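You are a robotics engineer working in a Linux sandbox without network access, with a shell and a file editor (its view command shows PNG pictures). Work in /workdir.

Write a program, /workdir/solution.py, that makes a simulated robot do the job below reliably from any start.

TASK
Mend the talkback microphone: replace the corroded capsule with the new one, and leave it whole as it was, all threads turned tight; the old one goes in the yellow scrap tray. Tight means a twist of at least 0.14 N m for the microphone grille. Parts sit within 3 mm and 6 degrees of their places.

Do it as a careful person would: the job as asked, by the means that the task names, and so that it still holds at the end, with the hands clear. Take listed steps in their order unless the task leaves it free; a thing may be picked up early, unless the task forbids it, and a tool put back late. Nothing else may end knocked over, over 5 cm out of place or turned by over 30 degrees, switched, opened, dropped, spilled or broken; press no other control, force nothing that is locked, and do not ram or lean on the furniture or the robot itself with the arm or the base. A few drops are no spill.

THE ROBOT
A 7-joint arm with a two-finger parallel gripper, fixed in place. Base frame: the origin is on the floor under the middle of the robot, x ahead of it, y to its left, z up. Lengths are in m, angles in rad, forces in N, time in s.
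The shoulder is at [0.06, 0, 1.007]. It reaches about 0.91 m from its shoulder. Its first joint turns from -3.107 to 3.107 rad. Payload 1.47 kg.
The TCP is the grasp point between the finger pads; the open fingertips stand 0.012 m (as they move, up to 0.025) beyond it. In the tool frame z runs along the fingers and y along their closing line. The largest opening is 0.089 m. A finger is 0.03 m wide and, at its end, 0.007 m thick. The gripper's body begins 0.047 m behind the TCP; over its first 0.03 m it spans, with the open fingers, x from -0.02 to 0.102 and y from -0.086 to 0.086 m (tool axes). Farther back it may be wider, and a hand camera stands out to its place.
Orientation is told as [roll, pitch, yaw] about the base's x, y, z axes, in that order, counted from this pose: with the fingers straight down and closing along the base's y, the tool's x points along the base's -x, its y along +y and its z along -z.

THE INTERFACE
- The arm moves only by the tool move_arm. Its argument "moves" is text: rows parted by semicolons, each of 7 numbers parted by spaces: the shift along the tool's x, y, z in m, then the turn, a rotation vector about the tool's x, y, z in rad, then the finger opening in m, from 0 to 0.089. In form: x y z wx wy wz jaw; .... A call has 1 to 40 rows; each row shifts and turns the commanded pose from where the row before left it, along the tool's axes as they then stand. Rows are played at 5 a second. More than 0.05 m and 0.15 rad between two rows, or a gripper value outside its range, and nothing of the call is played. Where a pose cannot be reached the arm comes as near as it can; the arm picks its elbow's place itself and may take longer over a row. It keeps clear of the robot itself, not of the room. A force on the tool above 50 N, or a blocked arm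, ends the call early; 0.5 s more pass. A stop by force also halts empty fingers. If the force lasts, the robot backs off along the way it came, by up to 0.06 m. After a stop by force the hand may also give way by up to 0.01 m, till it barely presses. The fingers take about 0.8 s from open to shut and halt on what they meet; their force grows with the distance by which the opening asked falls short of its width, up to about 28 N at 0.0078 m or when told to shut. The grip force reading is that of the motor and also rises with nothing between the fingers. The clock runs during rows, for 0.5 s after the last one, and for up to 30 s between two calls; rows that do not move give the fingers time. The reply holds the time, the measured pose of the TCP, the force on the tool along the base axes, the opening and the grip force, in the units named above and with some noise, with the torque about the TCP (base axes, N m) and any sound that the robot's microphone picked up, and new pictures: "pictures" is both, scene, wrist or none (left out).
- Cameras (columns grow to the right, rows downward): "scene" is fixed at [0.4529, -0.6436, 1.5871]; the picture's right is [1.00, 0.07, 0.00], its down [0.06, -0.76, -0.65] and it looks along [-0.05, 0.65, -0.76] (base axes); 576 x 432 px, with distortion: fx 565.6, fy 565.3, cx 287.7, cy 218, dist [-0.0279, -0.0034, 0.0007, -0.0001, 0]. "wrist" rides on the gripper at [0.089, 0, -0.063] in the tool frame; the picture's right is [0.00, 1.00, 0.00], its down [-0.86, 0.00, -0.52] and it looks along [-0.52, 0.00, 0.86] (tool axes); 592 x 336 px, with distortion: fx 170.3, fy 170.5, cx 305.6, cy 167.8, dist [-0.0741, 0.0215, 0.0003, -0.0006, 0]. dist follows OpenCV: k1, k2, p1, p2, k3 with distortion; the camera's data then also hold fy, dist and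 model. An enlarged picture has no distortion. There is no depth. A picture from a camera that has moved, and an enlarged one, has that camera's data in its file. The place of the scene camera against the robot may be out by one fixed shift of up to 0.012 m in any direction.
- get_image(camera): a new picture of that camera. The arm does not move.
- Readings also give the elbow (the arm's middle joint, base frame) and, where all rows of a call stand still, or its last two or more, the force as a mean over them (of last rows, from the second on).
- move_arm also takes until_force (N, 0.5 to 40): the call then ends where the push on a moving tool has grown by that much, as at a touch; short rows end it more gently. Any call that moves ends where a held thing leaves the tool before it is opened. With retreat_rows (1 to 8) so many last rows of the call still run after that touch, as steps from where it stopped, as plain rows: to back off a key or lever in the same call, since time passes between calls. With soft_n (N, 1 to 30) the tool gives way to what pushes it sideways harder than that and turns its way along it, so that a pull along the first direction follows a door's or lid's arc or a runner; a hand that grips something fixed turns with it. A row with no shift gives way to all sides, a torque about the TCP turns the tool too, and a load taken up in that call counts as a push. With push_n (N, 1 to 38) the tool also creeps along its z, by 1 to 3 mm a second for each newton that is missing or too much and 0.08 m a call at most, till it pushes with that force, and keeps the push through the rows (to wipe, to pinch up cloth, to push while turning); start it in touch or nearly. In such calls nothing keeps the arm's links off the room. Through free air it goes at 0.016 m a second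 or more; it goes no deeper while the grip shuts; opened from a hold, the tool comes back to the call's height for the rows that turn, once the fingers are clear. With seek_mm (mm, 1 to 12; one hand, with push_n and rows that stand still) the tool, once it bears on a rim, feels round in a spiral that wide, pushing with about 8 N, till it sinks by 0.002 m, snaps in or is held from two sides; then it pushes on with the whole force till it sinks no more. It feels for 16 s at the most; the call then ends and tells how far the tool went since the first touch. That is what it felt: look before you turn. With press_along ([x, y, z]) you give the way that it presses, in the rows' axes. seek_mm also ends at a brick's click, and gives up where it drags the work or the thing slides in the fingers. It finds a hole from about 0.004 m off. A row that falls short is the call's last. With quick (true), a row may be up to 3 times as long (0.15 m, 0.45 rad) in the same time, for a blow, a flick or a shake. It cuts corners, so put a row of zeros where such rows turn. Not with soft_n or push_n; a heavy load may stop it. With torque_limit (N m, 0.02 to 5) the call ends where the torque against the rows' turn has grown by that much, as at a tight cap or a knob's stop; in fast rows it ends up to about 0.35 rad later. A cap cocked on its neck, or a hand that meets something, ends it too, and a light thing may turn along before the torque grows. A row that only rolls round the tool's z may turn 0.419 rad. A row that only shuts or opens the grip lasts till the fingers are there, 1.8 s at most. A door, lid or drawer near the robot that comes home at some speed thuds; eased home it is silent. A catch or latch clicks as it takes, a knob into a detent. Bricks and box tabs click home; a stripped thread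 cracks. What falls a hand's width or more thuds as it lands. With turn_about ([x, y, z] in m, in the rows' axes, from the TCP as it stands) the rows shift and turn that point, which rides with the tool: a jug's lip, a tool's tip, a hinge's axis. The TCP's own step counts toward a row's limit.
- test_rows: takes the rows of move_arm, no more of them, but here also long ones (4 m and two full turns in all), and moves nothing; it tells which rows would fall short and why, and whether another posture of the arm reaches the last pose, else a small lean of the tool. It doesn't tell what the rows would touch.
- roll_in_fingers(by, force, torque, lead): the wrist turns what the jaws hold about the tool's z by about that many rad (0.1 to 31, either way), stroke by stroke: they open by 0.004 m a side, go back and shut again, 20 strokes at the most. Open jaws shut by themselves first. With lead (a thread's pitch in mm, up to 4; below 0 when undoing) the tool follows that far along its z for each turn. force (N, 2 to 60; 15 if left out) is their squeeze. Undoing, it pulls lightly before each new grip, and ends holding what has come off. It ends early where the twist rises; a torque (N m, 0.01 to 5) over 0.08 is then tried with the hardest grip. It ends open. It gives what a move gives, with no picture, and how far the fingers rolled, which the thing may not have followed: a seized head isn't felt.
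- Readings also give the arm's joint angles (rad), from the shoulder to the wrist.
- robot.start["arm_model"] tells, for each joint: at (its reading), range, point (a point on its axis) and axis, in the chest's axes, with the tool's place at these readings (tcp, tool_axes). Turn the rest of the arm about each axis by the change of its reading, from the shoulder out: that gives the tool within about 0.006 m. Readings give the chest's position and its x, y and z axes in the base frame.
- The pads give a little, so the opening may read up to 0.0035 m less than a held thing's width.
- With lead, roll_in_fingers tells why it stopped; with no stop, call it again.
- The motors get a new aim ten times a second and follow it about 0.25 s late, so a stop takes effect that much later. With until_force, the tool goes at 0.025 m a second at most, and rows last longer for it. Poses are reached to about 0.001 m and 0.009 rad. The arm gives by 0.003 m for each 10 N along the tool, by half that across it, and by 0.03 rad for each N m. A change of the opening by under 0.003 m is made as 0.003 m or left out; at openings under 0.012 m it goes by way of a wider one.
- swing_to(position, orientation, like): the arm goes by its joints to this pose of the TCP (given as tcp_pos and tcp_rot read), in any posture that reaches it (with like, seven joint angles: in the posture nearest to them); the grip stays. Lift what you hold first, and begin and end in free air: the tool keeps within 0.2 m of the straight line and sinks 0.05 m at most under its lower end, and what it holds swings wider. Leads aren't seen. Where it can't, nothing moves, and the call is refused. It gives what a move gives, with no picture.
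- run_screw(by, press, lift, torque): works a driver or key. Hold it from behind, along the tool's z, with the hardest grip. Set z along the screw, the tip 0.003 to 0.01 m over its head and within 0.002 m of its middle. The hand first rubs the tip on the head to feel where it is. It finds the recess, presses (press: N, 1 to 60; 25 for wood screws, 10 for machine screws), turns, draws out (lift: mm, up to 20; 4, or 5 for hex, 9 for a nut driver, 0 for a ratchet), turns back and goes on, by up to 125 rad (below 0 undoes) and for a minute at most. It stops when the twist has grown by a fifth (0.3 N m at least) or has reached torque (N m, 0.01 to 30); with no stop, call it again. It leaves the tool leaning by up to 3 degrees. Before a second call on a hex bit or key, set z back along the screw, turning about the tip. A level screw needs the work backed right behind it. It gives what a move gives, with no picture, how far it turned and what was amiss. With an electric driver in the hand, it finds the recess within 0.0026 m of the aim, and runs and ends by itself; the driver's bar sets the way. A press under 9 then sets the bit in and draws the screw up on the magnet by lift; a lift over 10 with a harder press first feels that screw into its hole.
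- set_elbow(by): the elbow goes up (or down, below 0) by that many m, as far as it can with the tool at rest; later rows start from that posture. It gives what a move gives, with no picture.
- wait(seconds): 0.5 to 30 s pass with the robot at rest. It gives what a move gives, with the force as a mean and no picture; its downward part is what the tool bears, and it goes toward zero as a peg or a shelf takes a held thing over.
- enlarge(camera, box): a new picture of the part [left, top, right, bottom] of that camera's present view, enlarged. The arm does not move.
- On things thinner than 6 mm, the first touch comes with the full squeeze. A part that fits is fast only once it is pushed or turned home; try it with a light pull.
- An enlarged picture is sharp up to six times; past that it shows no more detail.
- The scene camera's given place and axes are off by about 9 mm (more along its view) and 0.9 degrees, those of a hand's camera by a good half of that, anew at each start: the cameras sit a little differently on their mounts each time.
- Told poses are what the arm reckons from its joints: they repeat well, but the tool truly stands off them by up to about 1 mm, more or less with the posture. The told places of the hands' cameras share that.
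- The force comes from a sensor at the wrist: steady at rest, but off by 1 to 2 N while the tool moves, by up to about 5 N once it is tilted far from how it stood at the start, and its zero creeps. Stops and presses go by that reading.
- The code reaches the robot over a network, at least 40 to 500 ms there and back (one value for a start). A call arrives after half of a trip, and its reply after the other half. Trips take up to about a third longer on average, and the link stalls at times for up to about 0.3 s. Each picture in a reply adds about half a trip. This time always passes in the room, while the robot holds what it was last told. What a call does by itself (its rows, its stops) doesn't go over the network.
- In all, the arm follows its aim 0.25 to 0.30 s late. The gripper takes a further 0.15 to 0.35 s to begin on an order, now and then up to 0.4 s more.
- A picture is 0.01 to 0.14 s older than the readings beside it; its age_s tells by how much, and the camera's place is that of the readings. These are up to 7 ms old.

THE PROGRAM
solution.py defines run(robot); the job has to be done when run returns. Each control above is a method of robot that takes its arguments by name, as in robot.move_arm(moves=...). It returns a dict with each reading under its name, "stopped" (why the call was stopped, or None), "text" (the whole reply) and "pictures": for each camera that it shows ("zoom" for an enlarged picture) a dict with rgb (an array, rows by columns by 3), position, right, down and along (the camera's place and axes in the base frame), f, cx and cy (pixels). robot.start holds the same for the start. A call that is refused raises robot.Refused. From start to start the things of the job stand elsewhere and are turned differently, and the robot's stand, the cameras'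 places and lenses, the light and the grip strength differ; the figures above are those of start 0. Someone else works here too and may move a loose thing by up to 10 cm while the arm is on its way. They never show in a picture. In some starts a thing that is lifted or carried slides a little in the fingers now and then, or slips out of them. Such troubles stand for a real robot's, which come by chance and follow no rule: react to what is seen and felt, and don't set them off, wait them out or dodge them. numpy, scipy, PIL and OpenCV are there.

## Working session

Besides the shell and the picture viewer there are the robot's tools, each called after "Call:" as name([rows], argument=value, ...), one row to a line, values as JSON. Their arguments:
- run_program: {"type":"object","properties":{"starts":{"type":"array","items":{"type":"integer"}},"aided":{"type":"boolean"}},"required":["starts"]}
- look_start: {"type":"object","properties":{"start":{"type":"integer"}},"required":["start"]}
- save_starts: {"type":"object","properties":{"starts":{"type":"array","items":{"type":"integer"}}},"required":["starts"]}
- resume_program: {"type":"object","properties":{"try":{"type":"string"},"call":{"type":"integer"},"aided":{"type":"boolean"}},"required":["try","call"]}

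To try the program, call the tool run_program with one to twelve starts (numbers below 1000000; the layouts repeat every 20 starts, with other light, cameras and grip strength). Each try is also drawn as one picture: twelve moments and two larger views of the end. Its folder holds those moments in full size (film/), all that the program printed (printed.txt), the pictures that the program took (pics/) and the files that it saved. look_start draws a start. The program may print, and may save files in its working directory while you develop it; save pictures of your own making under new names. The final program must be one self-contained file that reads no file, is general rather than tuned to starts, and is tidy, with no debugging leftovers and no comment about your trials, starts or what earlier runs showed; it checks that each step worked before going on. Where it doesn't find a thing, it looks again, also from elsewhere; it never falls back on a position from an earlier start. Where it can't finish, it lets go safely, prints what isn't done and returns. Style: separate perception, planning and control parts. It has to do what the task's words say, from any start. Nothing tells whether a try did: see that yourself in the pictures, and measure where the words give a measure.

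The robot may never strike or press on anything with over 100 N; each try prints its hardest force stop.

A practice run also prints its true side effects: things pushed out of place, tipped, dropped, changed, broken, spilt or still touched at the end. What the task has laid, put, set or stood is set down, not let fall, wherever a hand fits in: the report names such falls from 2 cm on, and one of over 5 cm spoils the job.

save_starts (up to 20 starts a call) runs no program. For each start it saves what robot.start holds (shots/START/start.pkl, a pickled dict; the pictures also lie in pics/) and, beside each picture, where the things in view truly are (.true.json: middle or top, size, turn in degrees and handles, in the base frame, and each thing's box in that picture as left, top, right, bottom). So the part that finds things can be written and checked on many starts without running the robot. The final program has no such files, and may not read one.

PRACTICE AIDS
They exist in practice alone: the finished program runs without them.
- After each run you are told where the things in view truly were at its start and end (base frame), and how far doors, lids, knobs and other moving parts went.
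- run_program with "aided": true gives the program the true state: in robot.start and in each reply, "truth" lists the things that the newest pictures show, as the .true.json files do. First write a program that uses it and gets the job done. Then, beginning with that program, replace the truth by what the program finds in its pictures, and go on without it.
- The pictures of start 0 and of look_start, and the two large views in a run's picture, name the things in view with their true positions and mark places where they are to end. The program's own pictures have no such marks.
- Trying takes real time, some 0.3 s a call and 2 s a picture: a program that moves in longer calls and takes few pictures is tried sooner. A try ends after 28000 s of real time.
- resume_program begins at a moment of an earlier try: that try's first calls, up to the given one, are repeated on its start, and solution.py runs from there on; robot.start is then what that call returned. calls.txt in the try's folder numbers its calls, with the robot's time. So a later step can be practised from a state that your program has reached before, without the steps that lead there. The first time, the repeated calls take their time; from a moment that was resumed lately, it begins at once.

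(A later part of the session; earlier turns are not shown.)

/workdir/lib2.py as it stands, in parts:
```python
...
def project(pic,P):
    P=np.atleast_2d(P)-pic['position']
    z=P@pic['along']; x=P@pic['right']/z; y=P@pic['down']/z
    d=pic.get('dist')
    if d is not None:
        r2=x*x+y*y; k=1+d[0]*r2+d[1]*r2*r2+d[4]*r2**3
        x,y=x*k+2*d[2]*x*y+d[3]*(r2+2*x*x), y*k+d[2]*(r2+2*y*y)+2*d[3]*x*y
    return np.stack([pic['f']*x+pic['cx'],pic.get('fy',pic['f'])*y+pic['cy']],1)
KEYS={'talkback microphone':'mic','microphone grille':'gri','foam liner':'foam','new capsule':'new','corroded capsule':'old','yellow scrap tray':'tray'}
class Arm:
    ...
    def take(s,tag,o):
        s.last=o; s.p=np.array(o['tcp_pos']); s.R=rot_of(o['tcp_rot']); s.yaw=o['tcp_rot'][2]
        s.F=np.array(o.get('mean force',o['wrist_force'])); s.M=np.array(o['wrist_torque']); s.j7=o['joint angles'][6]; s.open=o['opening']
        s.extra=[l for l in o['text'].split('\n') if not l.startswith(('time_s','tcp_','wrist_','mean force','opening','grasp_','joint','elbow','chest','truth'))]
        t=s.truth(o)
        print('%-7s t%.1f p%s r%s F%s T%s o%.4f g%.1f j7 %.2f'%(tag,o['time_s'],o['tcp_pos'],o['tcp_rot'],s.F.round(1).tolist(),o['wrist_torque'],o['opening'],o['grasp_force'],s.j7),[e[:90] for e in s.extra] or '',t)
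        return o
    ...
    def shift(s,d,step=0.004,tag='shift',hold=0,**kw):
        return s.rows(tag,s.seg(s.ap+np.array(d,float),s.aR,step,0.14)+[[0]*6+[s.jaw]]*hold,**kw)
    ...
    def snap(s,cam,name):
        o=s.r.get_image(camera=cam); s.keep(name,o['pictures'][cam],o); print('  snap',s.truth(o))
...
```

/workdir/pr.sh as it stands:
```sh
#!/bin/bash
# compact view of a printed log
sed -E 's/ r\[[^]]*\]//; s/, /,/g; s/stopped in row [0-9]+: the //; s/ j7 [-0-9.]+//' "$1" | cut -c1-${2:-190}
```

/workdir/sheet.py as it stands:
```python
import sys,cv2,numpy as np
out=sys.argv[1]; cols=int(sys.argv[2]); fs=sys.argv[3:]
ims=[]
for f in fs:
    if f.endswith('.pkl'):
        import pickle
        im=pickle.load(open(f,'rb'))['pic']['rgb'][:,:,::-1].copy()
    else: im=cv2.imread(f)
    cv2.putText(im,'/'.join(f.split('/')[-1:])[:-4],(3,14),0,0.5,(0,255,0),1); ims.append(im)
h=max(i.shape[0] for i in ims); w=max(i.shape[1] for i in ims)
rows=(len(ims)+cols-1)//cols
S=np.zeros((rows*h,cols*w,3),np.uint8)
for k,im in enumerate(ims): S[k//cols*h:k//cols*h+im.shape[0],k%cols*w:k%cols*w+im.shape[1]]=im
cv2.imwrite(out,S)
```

View /workdir/tmp/s1.png

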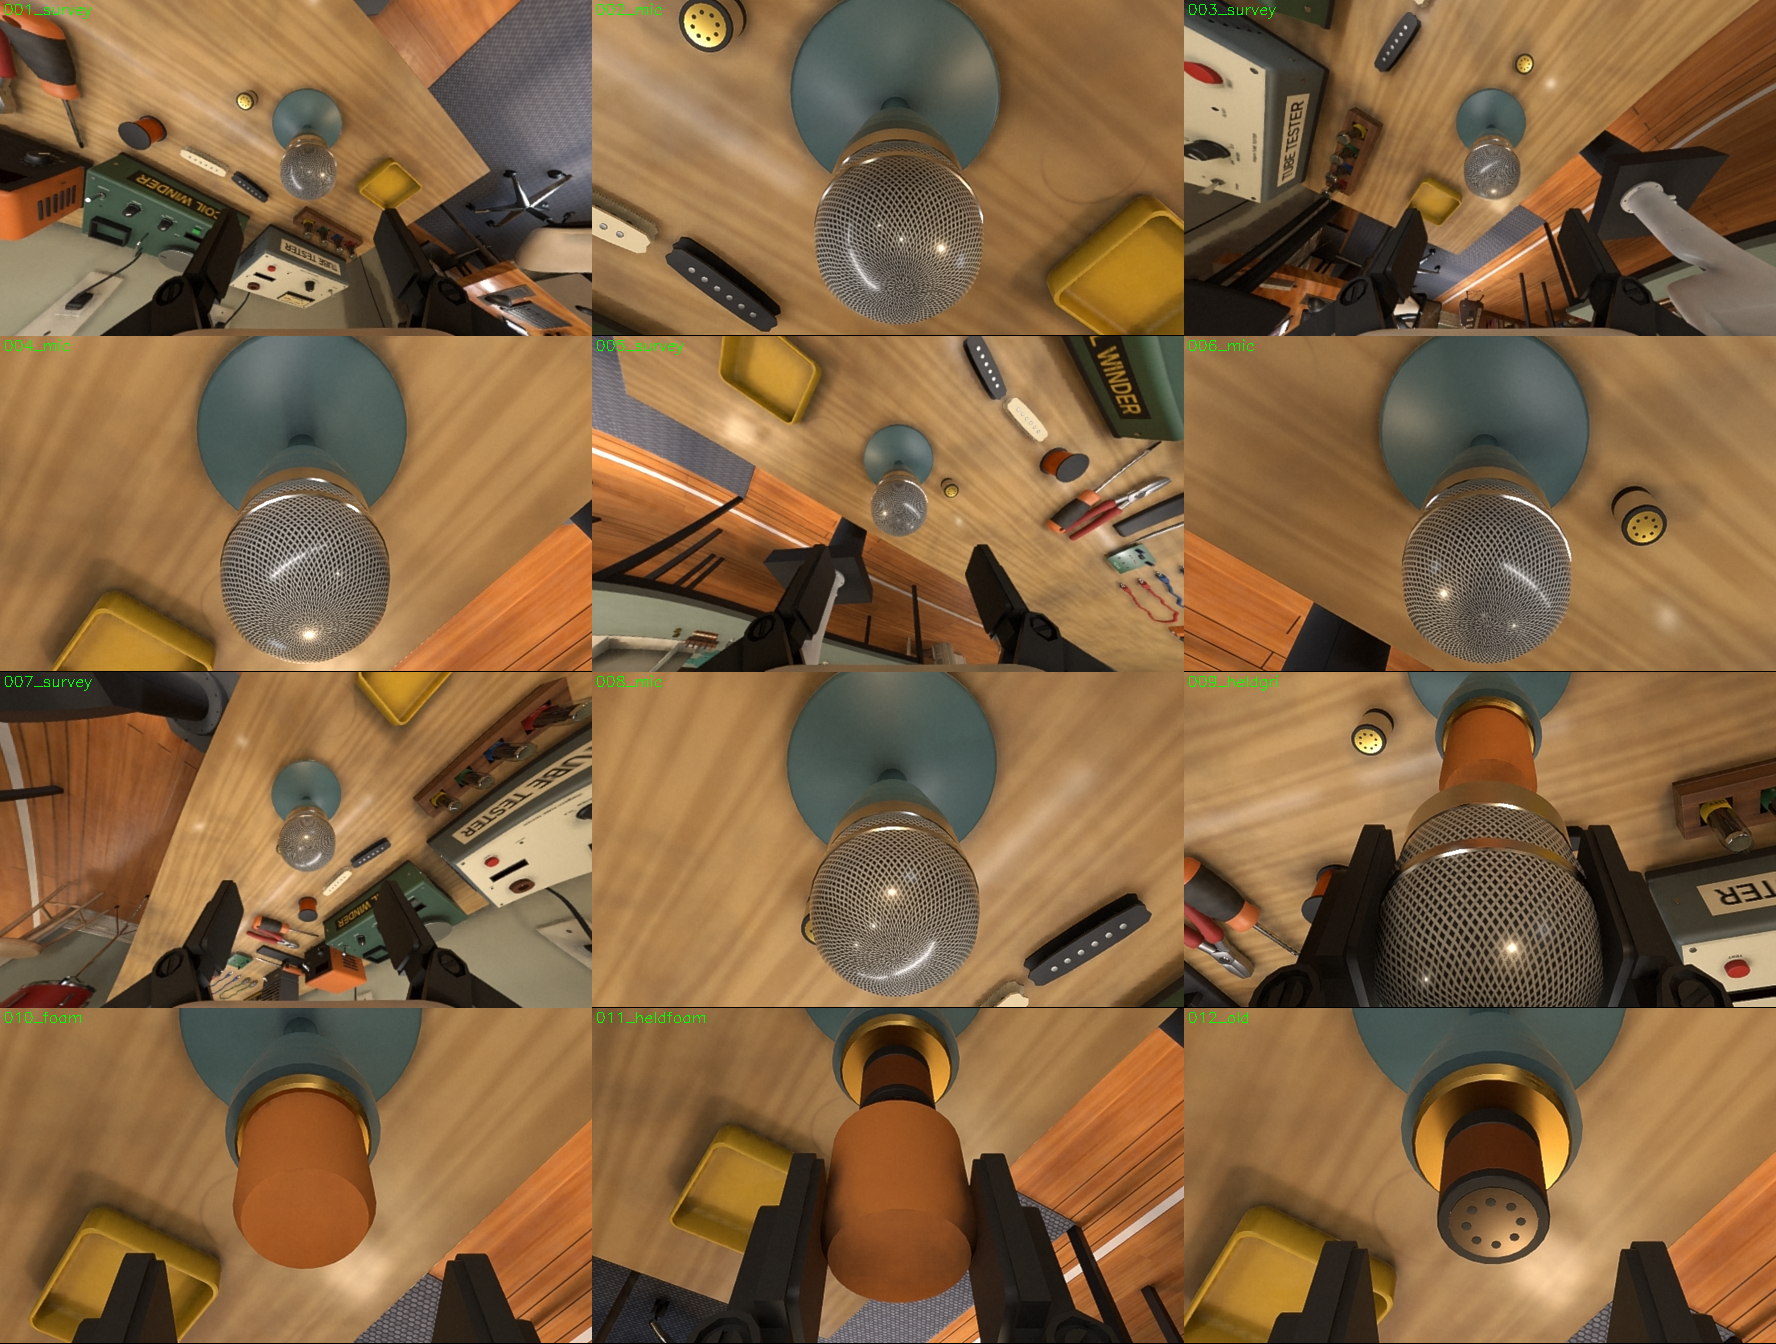

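View /workdir/tmp/s2.png

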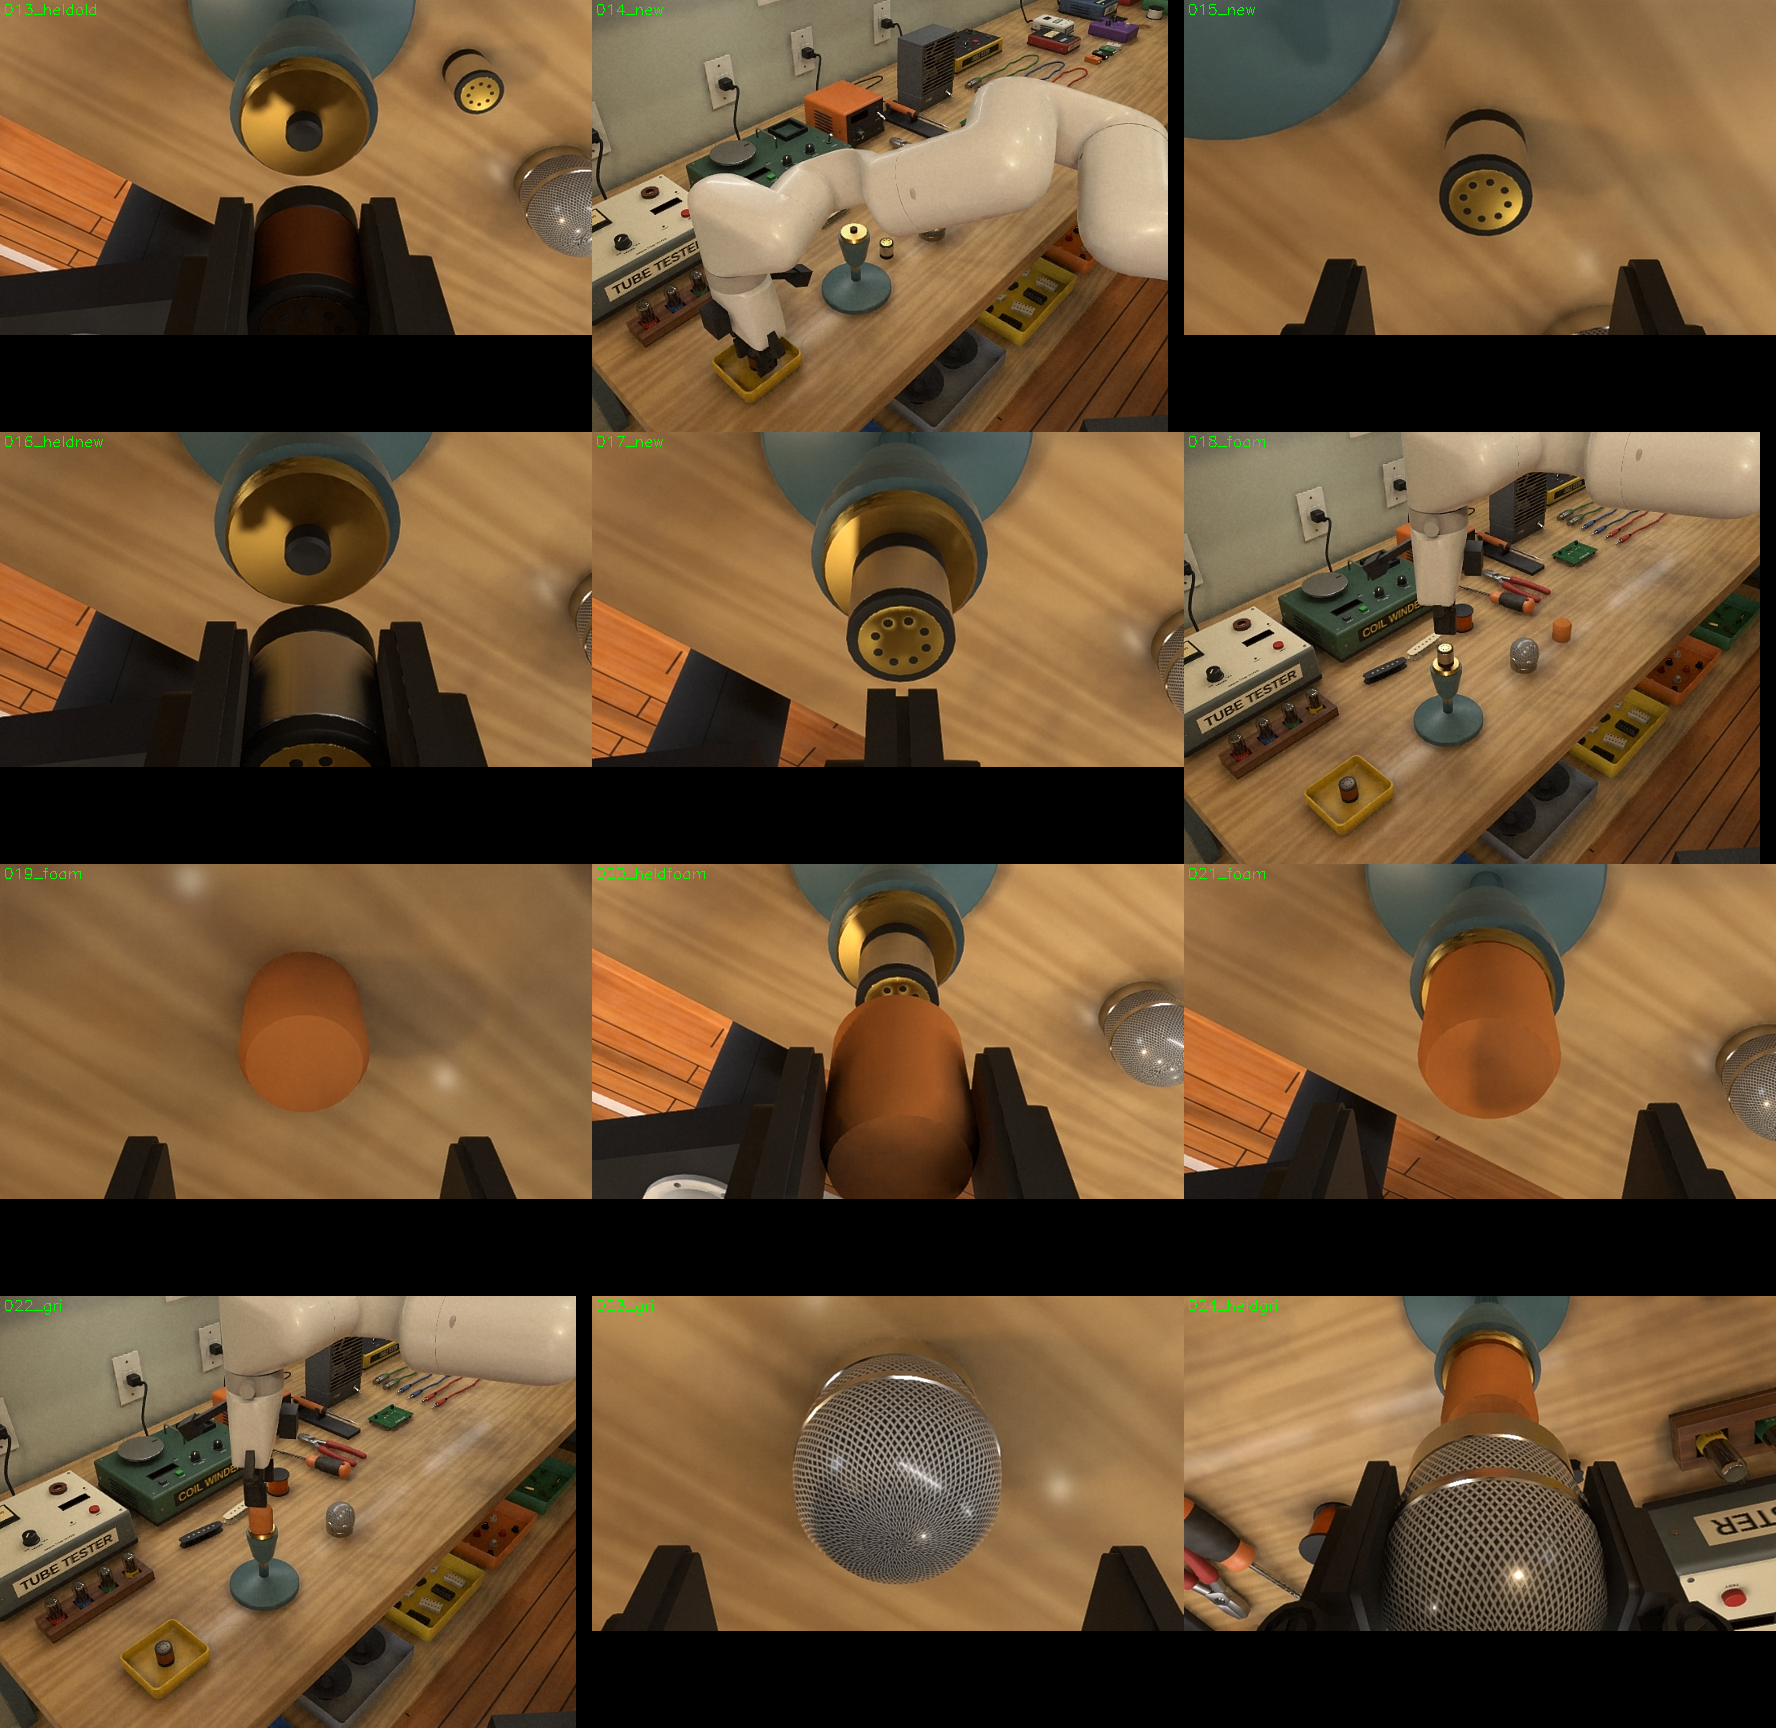

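```bash
cd /workdir; cat > tmp/exp1.py <<'EOF'
import sys
def run(robot):
    sys.stdout=open('log.txt','w')
    a=Arm(robot); a.jaw=0.
    a.snap('scene','s')
    for k in range(8):
        if not a.shift([0,0,0.005],step=0.0025,tag='lift'): break
    for k in range(6):
        a.take('wait',robot.wait(seconds=0.5))
    a.snap('scene','s')
    sys.stdout.flush()
EOF
cat lib2.py tmp/exp1.py > solution.py
```

```text
(no output)
```

Call:
resume_program(try="014_start64", call=66, aided=true)

```text
start 64: the program ran to its end; ended at 152 s after 16 calls; force stops 0; side effects: mic worn is still touched; picture: runs/015_start64/film.png
truly, at the start (base frame, m): talkback microphone middle [0.555, -0.341, 0.916], turned -139.0 degrees; new capsule middle [0.383, -0.482, 0.865], turned 45.0 degrees; microphone grille middle [0.555, -0.341, 0.996], turned -139.0 degrees; yellow scrap tray top [0.615, -0.205, 0.854], turned -135.0 degrees
truly, at the end (base frame, m): talkback microphone middle [0.555, -0.341, 0.916], turned -139.0 degrees; foam liner middle [0.329, -0.567, 0.869], turned -135.0 degrees; new capsule middle [0.383, -0.482, 0.865], turned 45.0 degrees; microphone grille middle [0.457, -0.439, 0.878], turned 131.0 degrees; corroded capsule middle [0.554, -0.342, 1.016], turned -143.0 degrees; yellow scrap tray top [0.615, -0.205, 0.854], turned -135.0 degrees; vacuum tube middle [0.694, -0.381, 0.884], turned -135.0 degrees; vacuum tube middle [0.726, -0.348, 0.884], turned -135.0 degrees; pickup bobbin middle [0.587, -0.488, 0.858], turned 35.0 degrees; yellow scrap tray middle [0.615, -0.205, 0.862], turned -135.0 degrees; vacuum tube middle [0.759, -0.316, 0.884], turned -135.0 degrees; tube holder block middle [0.743,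 -0.332, 0.86], turned -45.0 degrees; tube tester test button middle [0.764, -0.473, 0.934], slid to -0.0 (shut 0.0, open 0.003); pickup winder reset button middle [0.66, -0.568, 0.924], slid to -0.0 (shut 0.0, open 0.003); pickup bobbin middle [0.516, -0.558, 0.858], turned 49.0 degrees; pickup winder start button middle [0.632, -0.596, 0.924], slid to -0.0 (shut 0.0, open 0.003)
truly, parts that move: tube tester test button slides from 0 (shut) to 3 (open) mm: -0 at the start, -0 to -0 on the way, -0 at the end; pickup winder reset button slides from 0 (shut) to 3 (open) mm: -0 at the start, -0 to -0 on the way, -0 at the end; pickup winder start button slides from 0 (shut) to 3 (open) mm: -0 at the start, -0 to -0 on the way, -0 at the end; tube tester heater knob turns from 0 (shut) to 270 (open) degrees: 0 at the start, 0 to 0 on the way, 0 at the end; pickup winder turns knob turns from 0 (shut) to 270 (open) degrees: 0 at the start, 0 to 0 on the way, 0 at the end; pickup winder speed knob turns from 0 (shut) to 270 (open) degrees: 0 at the start, 0 to 0 on the way, 0 at the end; pickup winder power switch turns from 0 (shut) to 50 (open) degrees: -0 at the start, -0 to -0 on the way, -0 at the end; soldering station heat knob turns from 0 (shut) to 270 (open) degrees: 0 at the start, 0 to 0 on the way, 0 at the end
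```

```bash
cd /workdir; ./pr.sh runs/015_start64/log.txt 220; ./pr.sh runs/014_start106/printed.txt 220 | sed -n 66,76p
```

```text
start   t135.4 p[0.555,-0.3424,1.0129] F[0.3,0.9,-4.9] T[0.04,0.04,0.01] o0.0249 g27.5 ['heard: pop']  |mic [0.555,-0.341,0.916] y-139 t0 |new [0.383,-0.482,0.865] y45 t0 |gri [0.457,-0.439,0.878] y131 t0 |tray [0.615,-0
  snap  |foam [0.329,-0.567,0.869] y-135 t0
lift    t136.8 p[0.5546,-0.342,1.0173] F[0.3,-0.4,-0.1] T[0.06,0.04,0.01] o0.0249 g27.6  
lift    t137.8 p[0.5549,-0.3419,1.0225] F[0.0,-0.6,-0.3] T[0.1,-0.02,0.0] o0.0249 g28.4  
lift    t138.9 p[0.5546,-0.3419,1.0269] F[0.1,-0.6,-0.2] T[0.1,-0.01,0.0] o0.0249 g27.8  
lift    t140.0 p[0.5546,-0.342,1.0326] F[0.5,-0.6,-0.1] T[0.11,0.07,0.0] o0.0249 g28.1  
lift    t141.1 p[0.5545,-0.3416,1.0371] F[0.3,-0.3,-0.2] T[0.05,0.04,0.0] o0.0249 g28.1  
lift    t142.2 p[0.5544,-0.3418,1.0417] F[0.5,-0.2,0.0] T[0.04,0.08,0.0] o0.0249 g0.0  
lift    t143.3 p[0.5546,-0.3419,1.0475] F[0.1,-0.4,0.3] T[0.07,0.0,0.0] o0.0249 g28.3  
lift    t144.4 p[0.5548,-0.3417,1.0519] F[0.3,-0.6,-0.3] T[0.09,0.03,0.01] o0.0249 g28.0  
wait    t145.5 p[0.5548,-0.3416,1.052] F[0.2,-0.5,-0.4] T[0.1,0.01,0.01] o0.0249 g27.9  
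wait    t146.7 p[0.5548,-0.3416,1.052] F[0.2,-0.5,-0.4] T[0.11,0.03,0.01] o0.0249 g27.9  
wait    t147.9 p[0.5548,-0.3417,1.052] F[0.2,-0.5,-0.4] T[0.05,0.01,0.01] o0.0249 g27.8  
wait    t149.0 p[0.5548,-0.3417,1.052] F[0.2,-0.5,-0.4] T[0.06,0.01,0.01] o0.0249 g27.7  
wait    t150.2 p[0.5548,-0.3416,1.052] F[0.2,-0.5,-0.4] T[0.08,0.04,0.0] o0.0249 g28.0  
wait    t151.4 p[0.5548,-0.3416,1.052] F[0.2,-0.5,-0.4] T[0.07,0.02,0.01] o0.0249 g27.4  
  snap  |old [0.554,-0.342,1.016] y-143 t1
spin    t141.5 p[0.4523,-0.2147,1.0071] F[0.4,0.1,-0.2] T[-0.03,0.05,-0.01] o0.0396 g0.0  
grip    t143.4 p[0.4523,-0.2142,1.007] F[0.4,0.5,-0.2] T[-0.03,0.03,-0.01] o0.0248 g27.9  
pull    t145.0 p[0.4523,-0.2142,1.007] F[1.8,-0.7,-6.8] T[-0.06,0.03,0.01] o0.0248 g28.3  
pull    t146.8 p[0.4525,-0.2142,1.0133] F[0.4,0.0,-2.2] T[0.0,-0.02,-0.01] o0.0248 g27.6 ['heard: pop']  |old [0.452,-0.214,0.996] y-171 t1
go      t147.9 p[0.4517,-0.214,1.0494] F[0.0,-0.1,-0.3] T[0.0,0.0,-0.01] o0.0248 g27.6   |old [0.451,-0.214,1.032] y-171 t1
  zoom  |old [0.452,-0.214,1.032] y-171 t1
carry   t153.0 p[0.5806,-0.099,1.05] F[0.3,0.0,-0.5] T[0.0,0.03,0.0] o0.0248 g28.1   |old [0.58,-0.099,1.031] y55 t1
go      t154.7 p[0.5808,-0.0996,0.9] F[0.0,0.1,-0.5] T[-0.02,0.0,0.0] o0.0248 g28.0   |old [0.581,-0.1,0.881] y55 t1
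   HELD old [ 0.0002 -0.0004  0.019 ] (55.0,1)
touch   t156.9 p[0.5807,-0.0991,0.888] F[0.5,0.2,0.4] T[-0.01,0.04,0.01] o0.0248 g28.0 ['force on the tool changed by as much as was asked; the commanded pos']  |old [0.581,-0.099,0.869] y55 t1
open    t158.3 p[0.5806,-0.0991,0.8879] F[0.5,0.0,-0.1] T[0.0,0.05,0.0] o0.0396 g0.1   |old [0.581,-0.099,0.869] y55 t0
```

```bash
cd /workdir; python sheet.py tmp/s1.png 4 runs/01[34]_start*/005_survey.pkl runs/014_start21/014*.pkl runs/01[34]_start{0,85,106,129}/015_new.pkl runs/01[34]_start{0,85,106,129}/023_gri.pkl 2>/dev/null || (ls runs/013_start0 runs/014_start85)
```

```text
runs/013_start0:
001_mic.pkl
002_heldgri.pkl
003_foam.pkl
004_heldfoam.pkl
005_old.pkl
006_heldold.pkl
007_new.pkl
008_new.pkl
009_heldnew.pkl
010_new.pkl
011_foam.pkl
012_foam.pkl
013_heldfoam.pkl
014_gri.pkl
015_gri.pkl
016_heldgri.pkl
calls.txt
film
film.png
pics
printed.txt
solution.py

runs/014_start85:
001_survey.pkl
002_mic.pkl
003_survey.pkl
004_mic.pkl
005_survey.pkl
006_mic.pkl
007_survey.pkl
008_mic.pkl
009_heldgri.pkl
010_foam.pkl
011_heldfoam.pkl
012_old.pkl
013_heldold.pkl
014_new.pkl
015_new.pkl
016_heldnew.pkl
017_new.pkl
018_foam.pkl
019_foam.pkl
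020_heldfoam.pkl
021_foam.pkl
022_gri.pkl
023_gri.pkl
024_heldgri.pkl
calls.txt
film
film.png
pics
printed.txt
solution.py
```

```bash
cd /workdir; python sheet.py tmp/s1.png 3 runs/014_start{21,64,85,106,129}/005_survey.pkl runs/014_start21/015*.pkl runs/014_start{85,106,129}/015_new.pkl runs/014_start{85,106,129}/023_gri.pkl runs/014_start{85,106,129}/019_foam.pkl
```

```text
(no output)
```

View /workdir/tmp/s1.png

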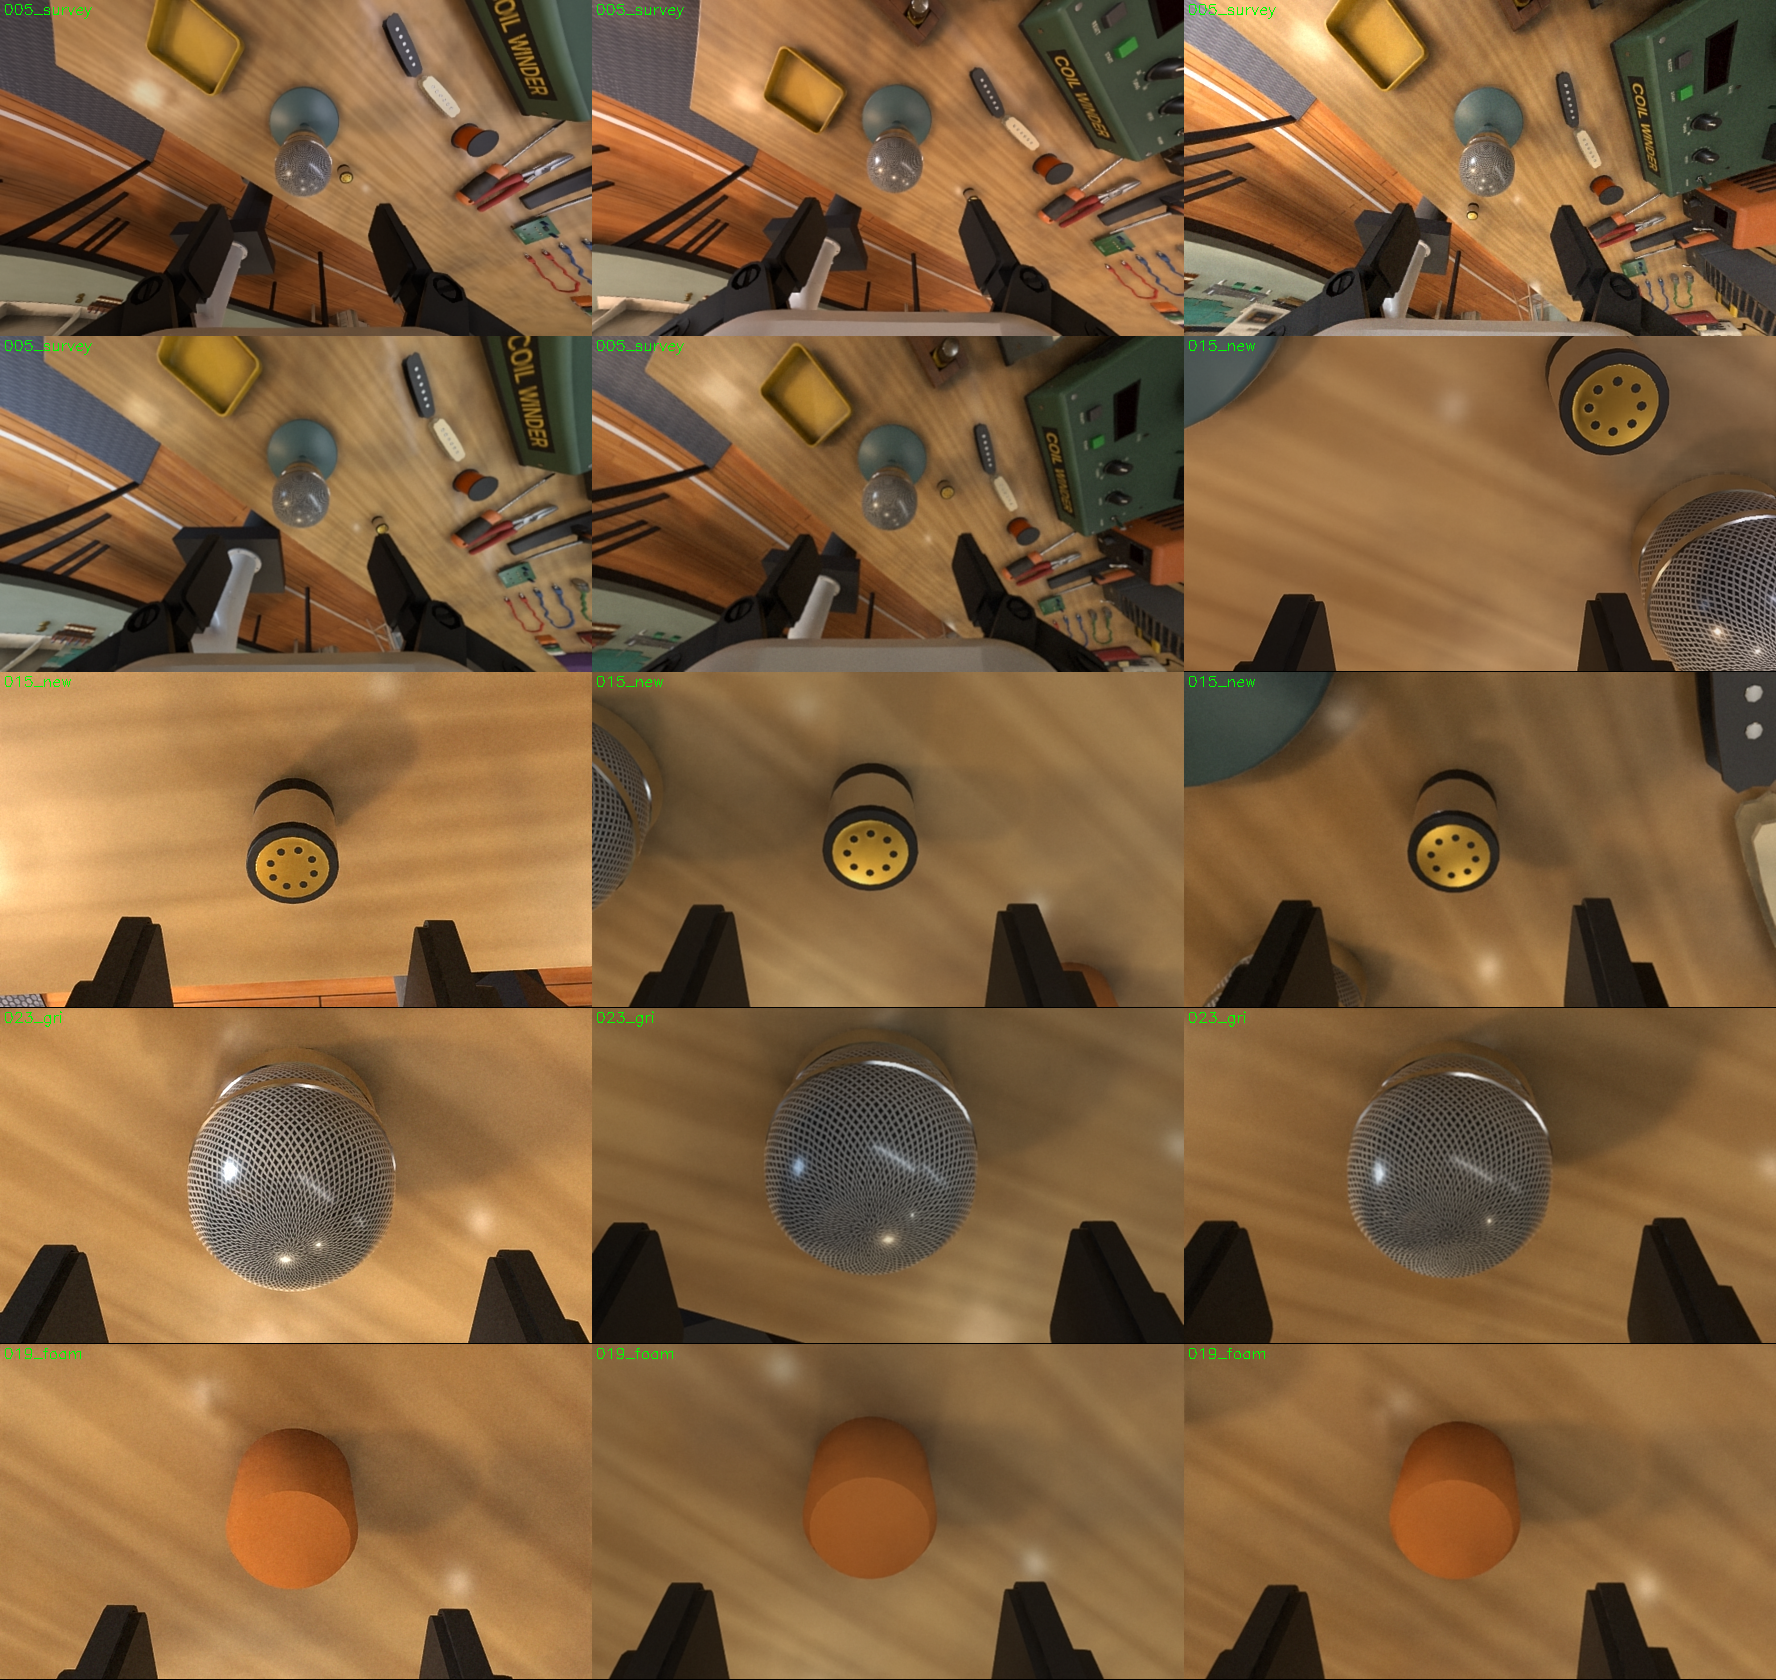

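```bash
cd /workdir; mkdir -p dev; cat > dev/col.py <<'EOF'
import sys,glob,pickle,numpy as np,cv2
sys.path.insert(0,'.')
from lib2 import project,KEYS
np.set_printoptions(precision=2,suppress=True,linewidth=170)
def tr(d):
    return {KEYS[x['name']]:np.array(x.get('centre',x.get('top'))) for x in d['truth'] if x['name'] in KEYS}
def samp(pic,P,blur=1.5):
    uv=project(pic,P); im=cv2.GaussianBlur(pic['rgb'].astype(np.float32),(0,0),blur)
    h,w=im.shape[:2]; ok=(uv[:,0]>0)&(uv[:,0]<w-1)&(uv[:,1]>0)&(uv[:,1]<h-1)
    uv=uv[ok].round().astype(int); return im[uv[:,1],uv[:,0]]
def ring(c,r,z,n=60):
    a=np.arange(n)*2*np.pi/n; return np.stack([c[0]+r*np.cos(a),c[1]+r*np.sin(a),np.full(n,z)],1)
def feat(c,ref):
    L=np.log((c+4)/(ref+4)); return np.stack([L.mean(-1),L[...,0]-L[...,1],L[...,1]-L[...,2]],-1)
for run in sorted(glob.glob('runs/014_*')):
    refs=[]
    for f in sorted(glob.glob(run+'/*survey.pkl')):
        d=pickle.load(open(f,'rb')); m=tr(d)['mic']
        c=np.concatenate([samp(d['pic'],ring(m,r,0.85)) for r in (0.075,0.09,0.105)]); refs.append(np.median(c,0))
    ref=np.median(refs,0); print(run,np.array(refs).round().tolist())
    for f in sorted(glob.glob(run+'/*.pkl')):
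        d=pickle.load(open(f,'rb')); p=d['pic']
        if p.get('dist') is None:
            n=f.split('/')[-1][:-4]
            if n[4:] in ('mic','new','foam','gri') and n[:3] in ('002','015','019','023'):
                im=cv2.GaussianBlur(p['rgb'].astype(np.float32),(0,0),3)[::4,::4].reshape(-1,3)
                F=feat(im,ref); print('   ',n,np.median(F,0),np.percentile(F,25,0),np.percentile(F,75,0))
EOF
python dev/col.py
```

```text
runs/014_start106 [[147.0, 114.0, 77.0], [155.0, 121.0, 79.0], [142.0, 108.0, 74.0], [129.0, 97.0, 64.0]]
    002_mic [-0.35 -0.01  0.07] [-0.49 -0.13 -0.15] [-0.22  0.04  0.14]
    015_new [-0.13 -0.01  0.08] [-0.33 -0.02  0.05] [-0.04  0.01  0.1 ]
    019_foam [-0.12  0.    0.09] [-0.27 -0.01  0.07] [-0.05  0.03  0.12]
    023_gri [-0.27 -0.01  0.07] [-0.4  -0.07 -0.08] [-0.16  0.02  0.13]
runs/014_start129 [[130.0, 94.0, 57.0], [149.0, 108.0, 67.0], [123.0, 91.0, 57.0], [130.0, 96.0, 59.0]]
    002_mic [-0.03 -0.01 -0.01] [-0.24 -0.15 -0.22] [0.1  0.02 0.07]
    015_new [-0.08 -0.02  0.  ] [-0.29 -0.04 -0.05] [0.02 0.01 0.08]
    019_foam [0.04 0.01 0.06] [-0.04 -0.01  0.03] [0.11 0.03 0.09]
    023_gri [-0.06 -0.    0.05] [-0.25 -0.04 -0.05] [0.05 0.02 0.08]
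runs/014_start21 [[169.0, 126.0, 86.0], [179.0, 135.0, 90.0], [151.0, 112.0, 77.0], [157.0, 116.0, 76.0]]
    002_mic [-0.31 -0.02 -0.01] [-0.44 -0.12 -0.2 ] [-0.14  0.05  0.12]
    015_new [-0.16  0.    0.07] [-0.35 -0.03 -0.02] [-0.06  0.03  0.1 ]
runs/014_start42 [[167.0, 125.0, 81.0], [163.0, 122.0, 77.0], [164.0, 122.0, 79.0], [175.0, 130.0, 84.0]]
    002_mic [-0.19 -0.03 -0.01] [-0.31 -0.14 -0.19] [-0.02  0.03  0.09]
    015_new [-0.18 -0.    0.05] [-0.35 -0.03  0.  ] [-0.09  0.02  0.1 ]
    019_foam [-0.22  0.01  0.06] [-0.31 -0.    0.03] [-0.17  0.03  0.11]
    023_gri [-0.16 -0.01  0.04] [-0.26 -0.04 -0.03] [-0.07  0.02  0.09]
runs/014_start64 [[150.0, 103.0, 64.0], [147.0, 100.0, 63.0], [151.0, 105.0, 67.0], [137.0, 96.0, 59.0]]
    002_mic [-0.07 -0.01  0.03] [-0.28 -0.17 -0.22] [0.07 0.02 0.09]
runs/014_start85 [[175.0, 129.0, 79.0], [191.0, 140.0, 86.0], [170.0, 125.0, 74.0], [188.0, 140.0, 84.0]]
    002_mic [-0.12 -0.01 -0.04] [-0.33 -0.16 -0.26] [-0.01  0.03  0.05]
    015_new [0.01 0.01 0.02] [-0.11 -0.02 -0.03] [0.13 0.03 0.06]
    019_foam [-0.09  0.02  0.04] [-0.23  0.01  0.01] [-0.02  0.04  0.06]
    023_gri [-0.04  0.    0.01] [-0.23 -0.05 -0.11] [0.08 0.02 0.04]
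```

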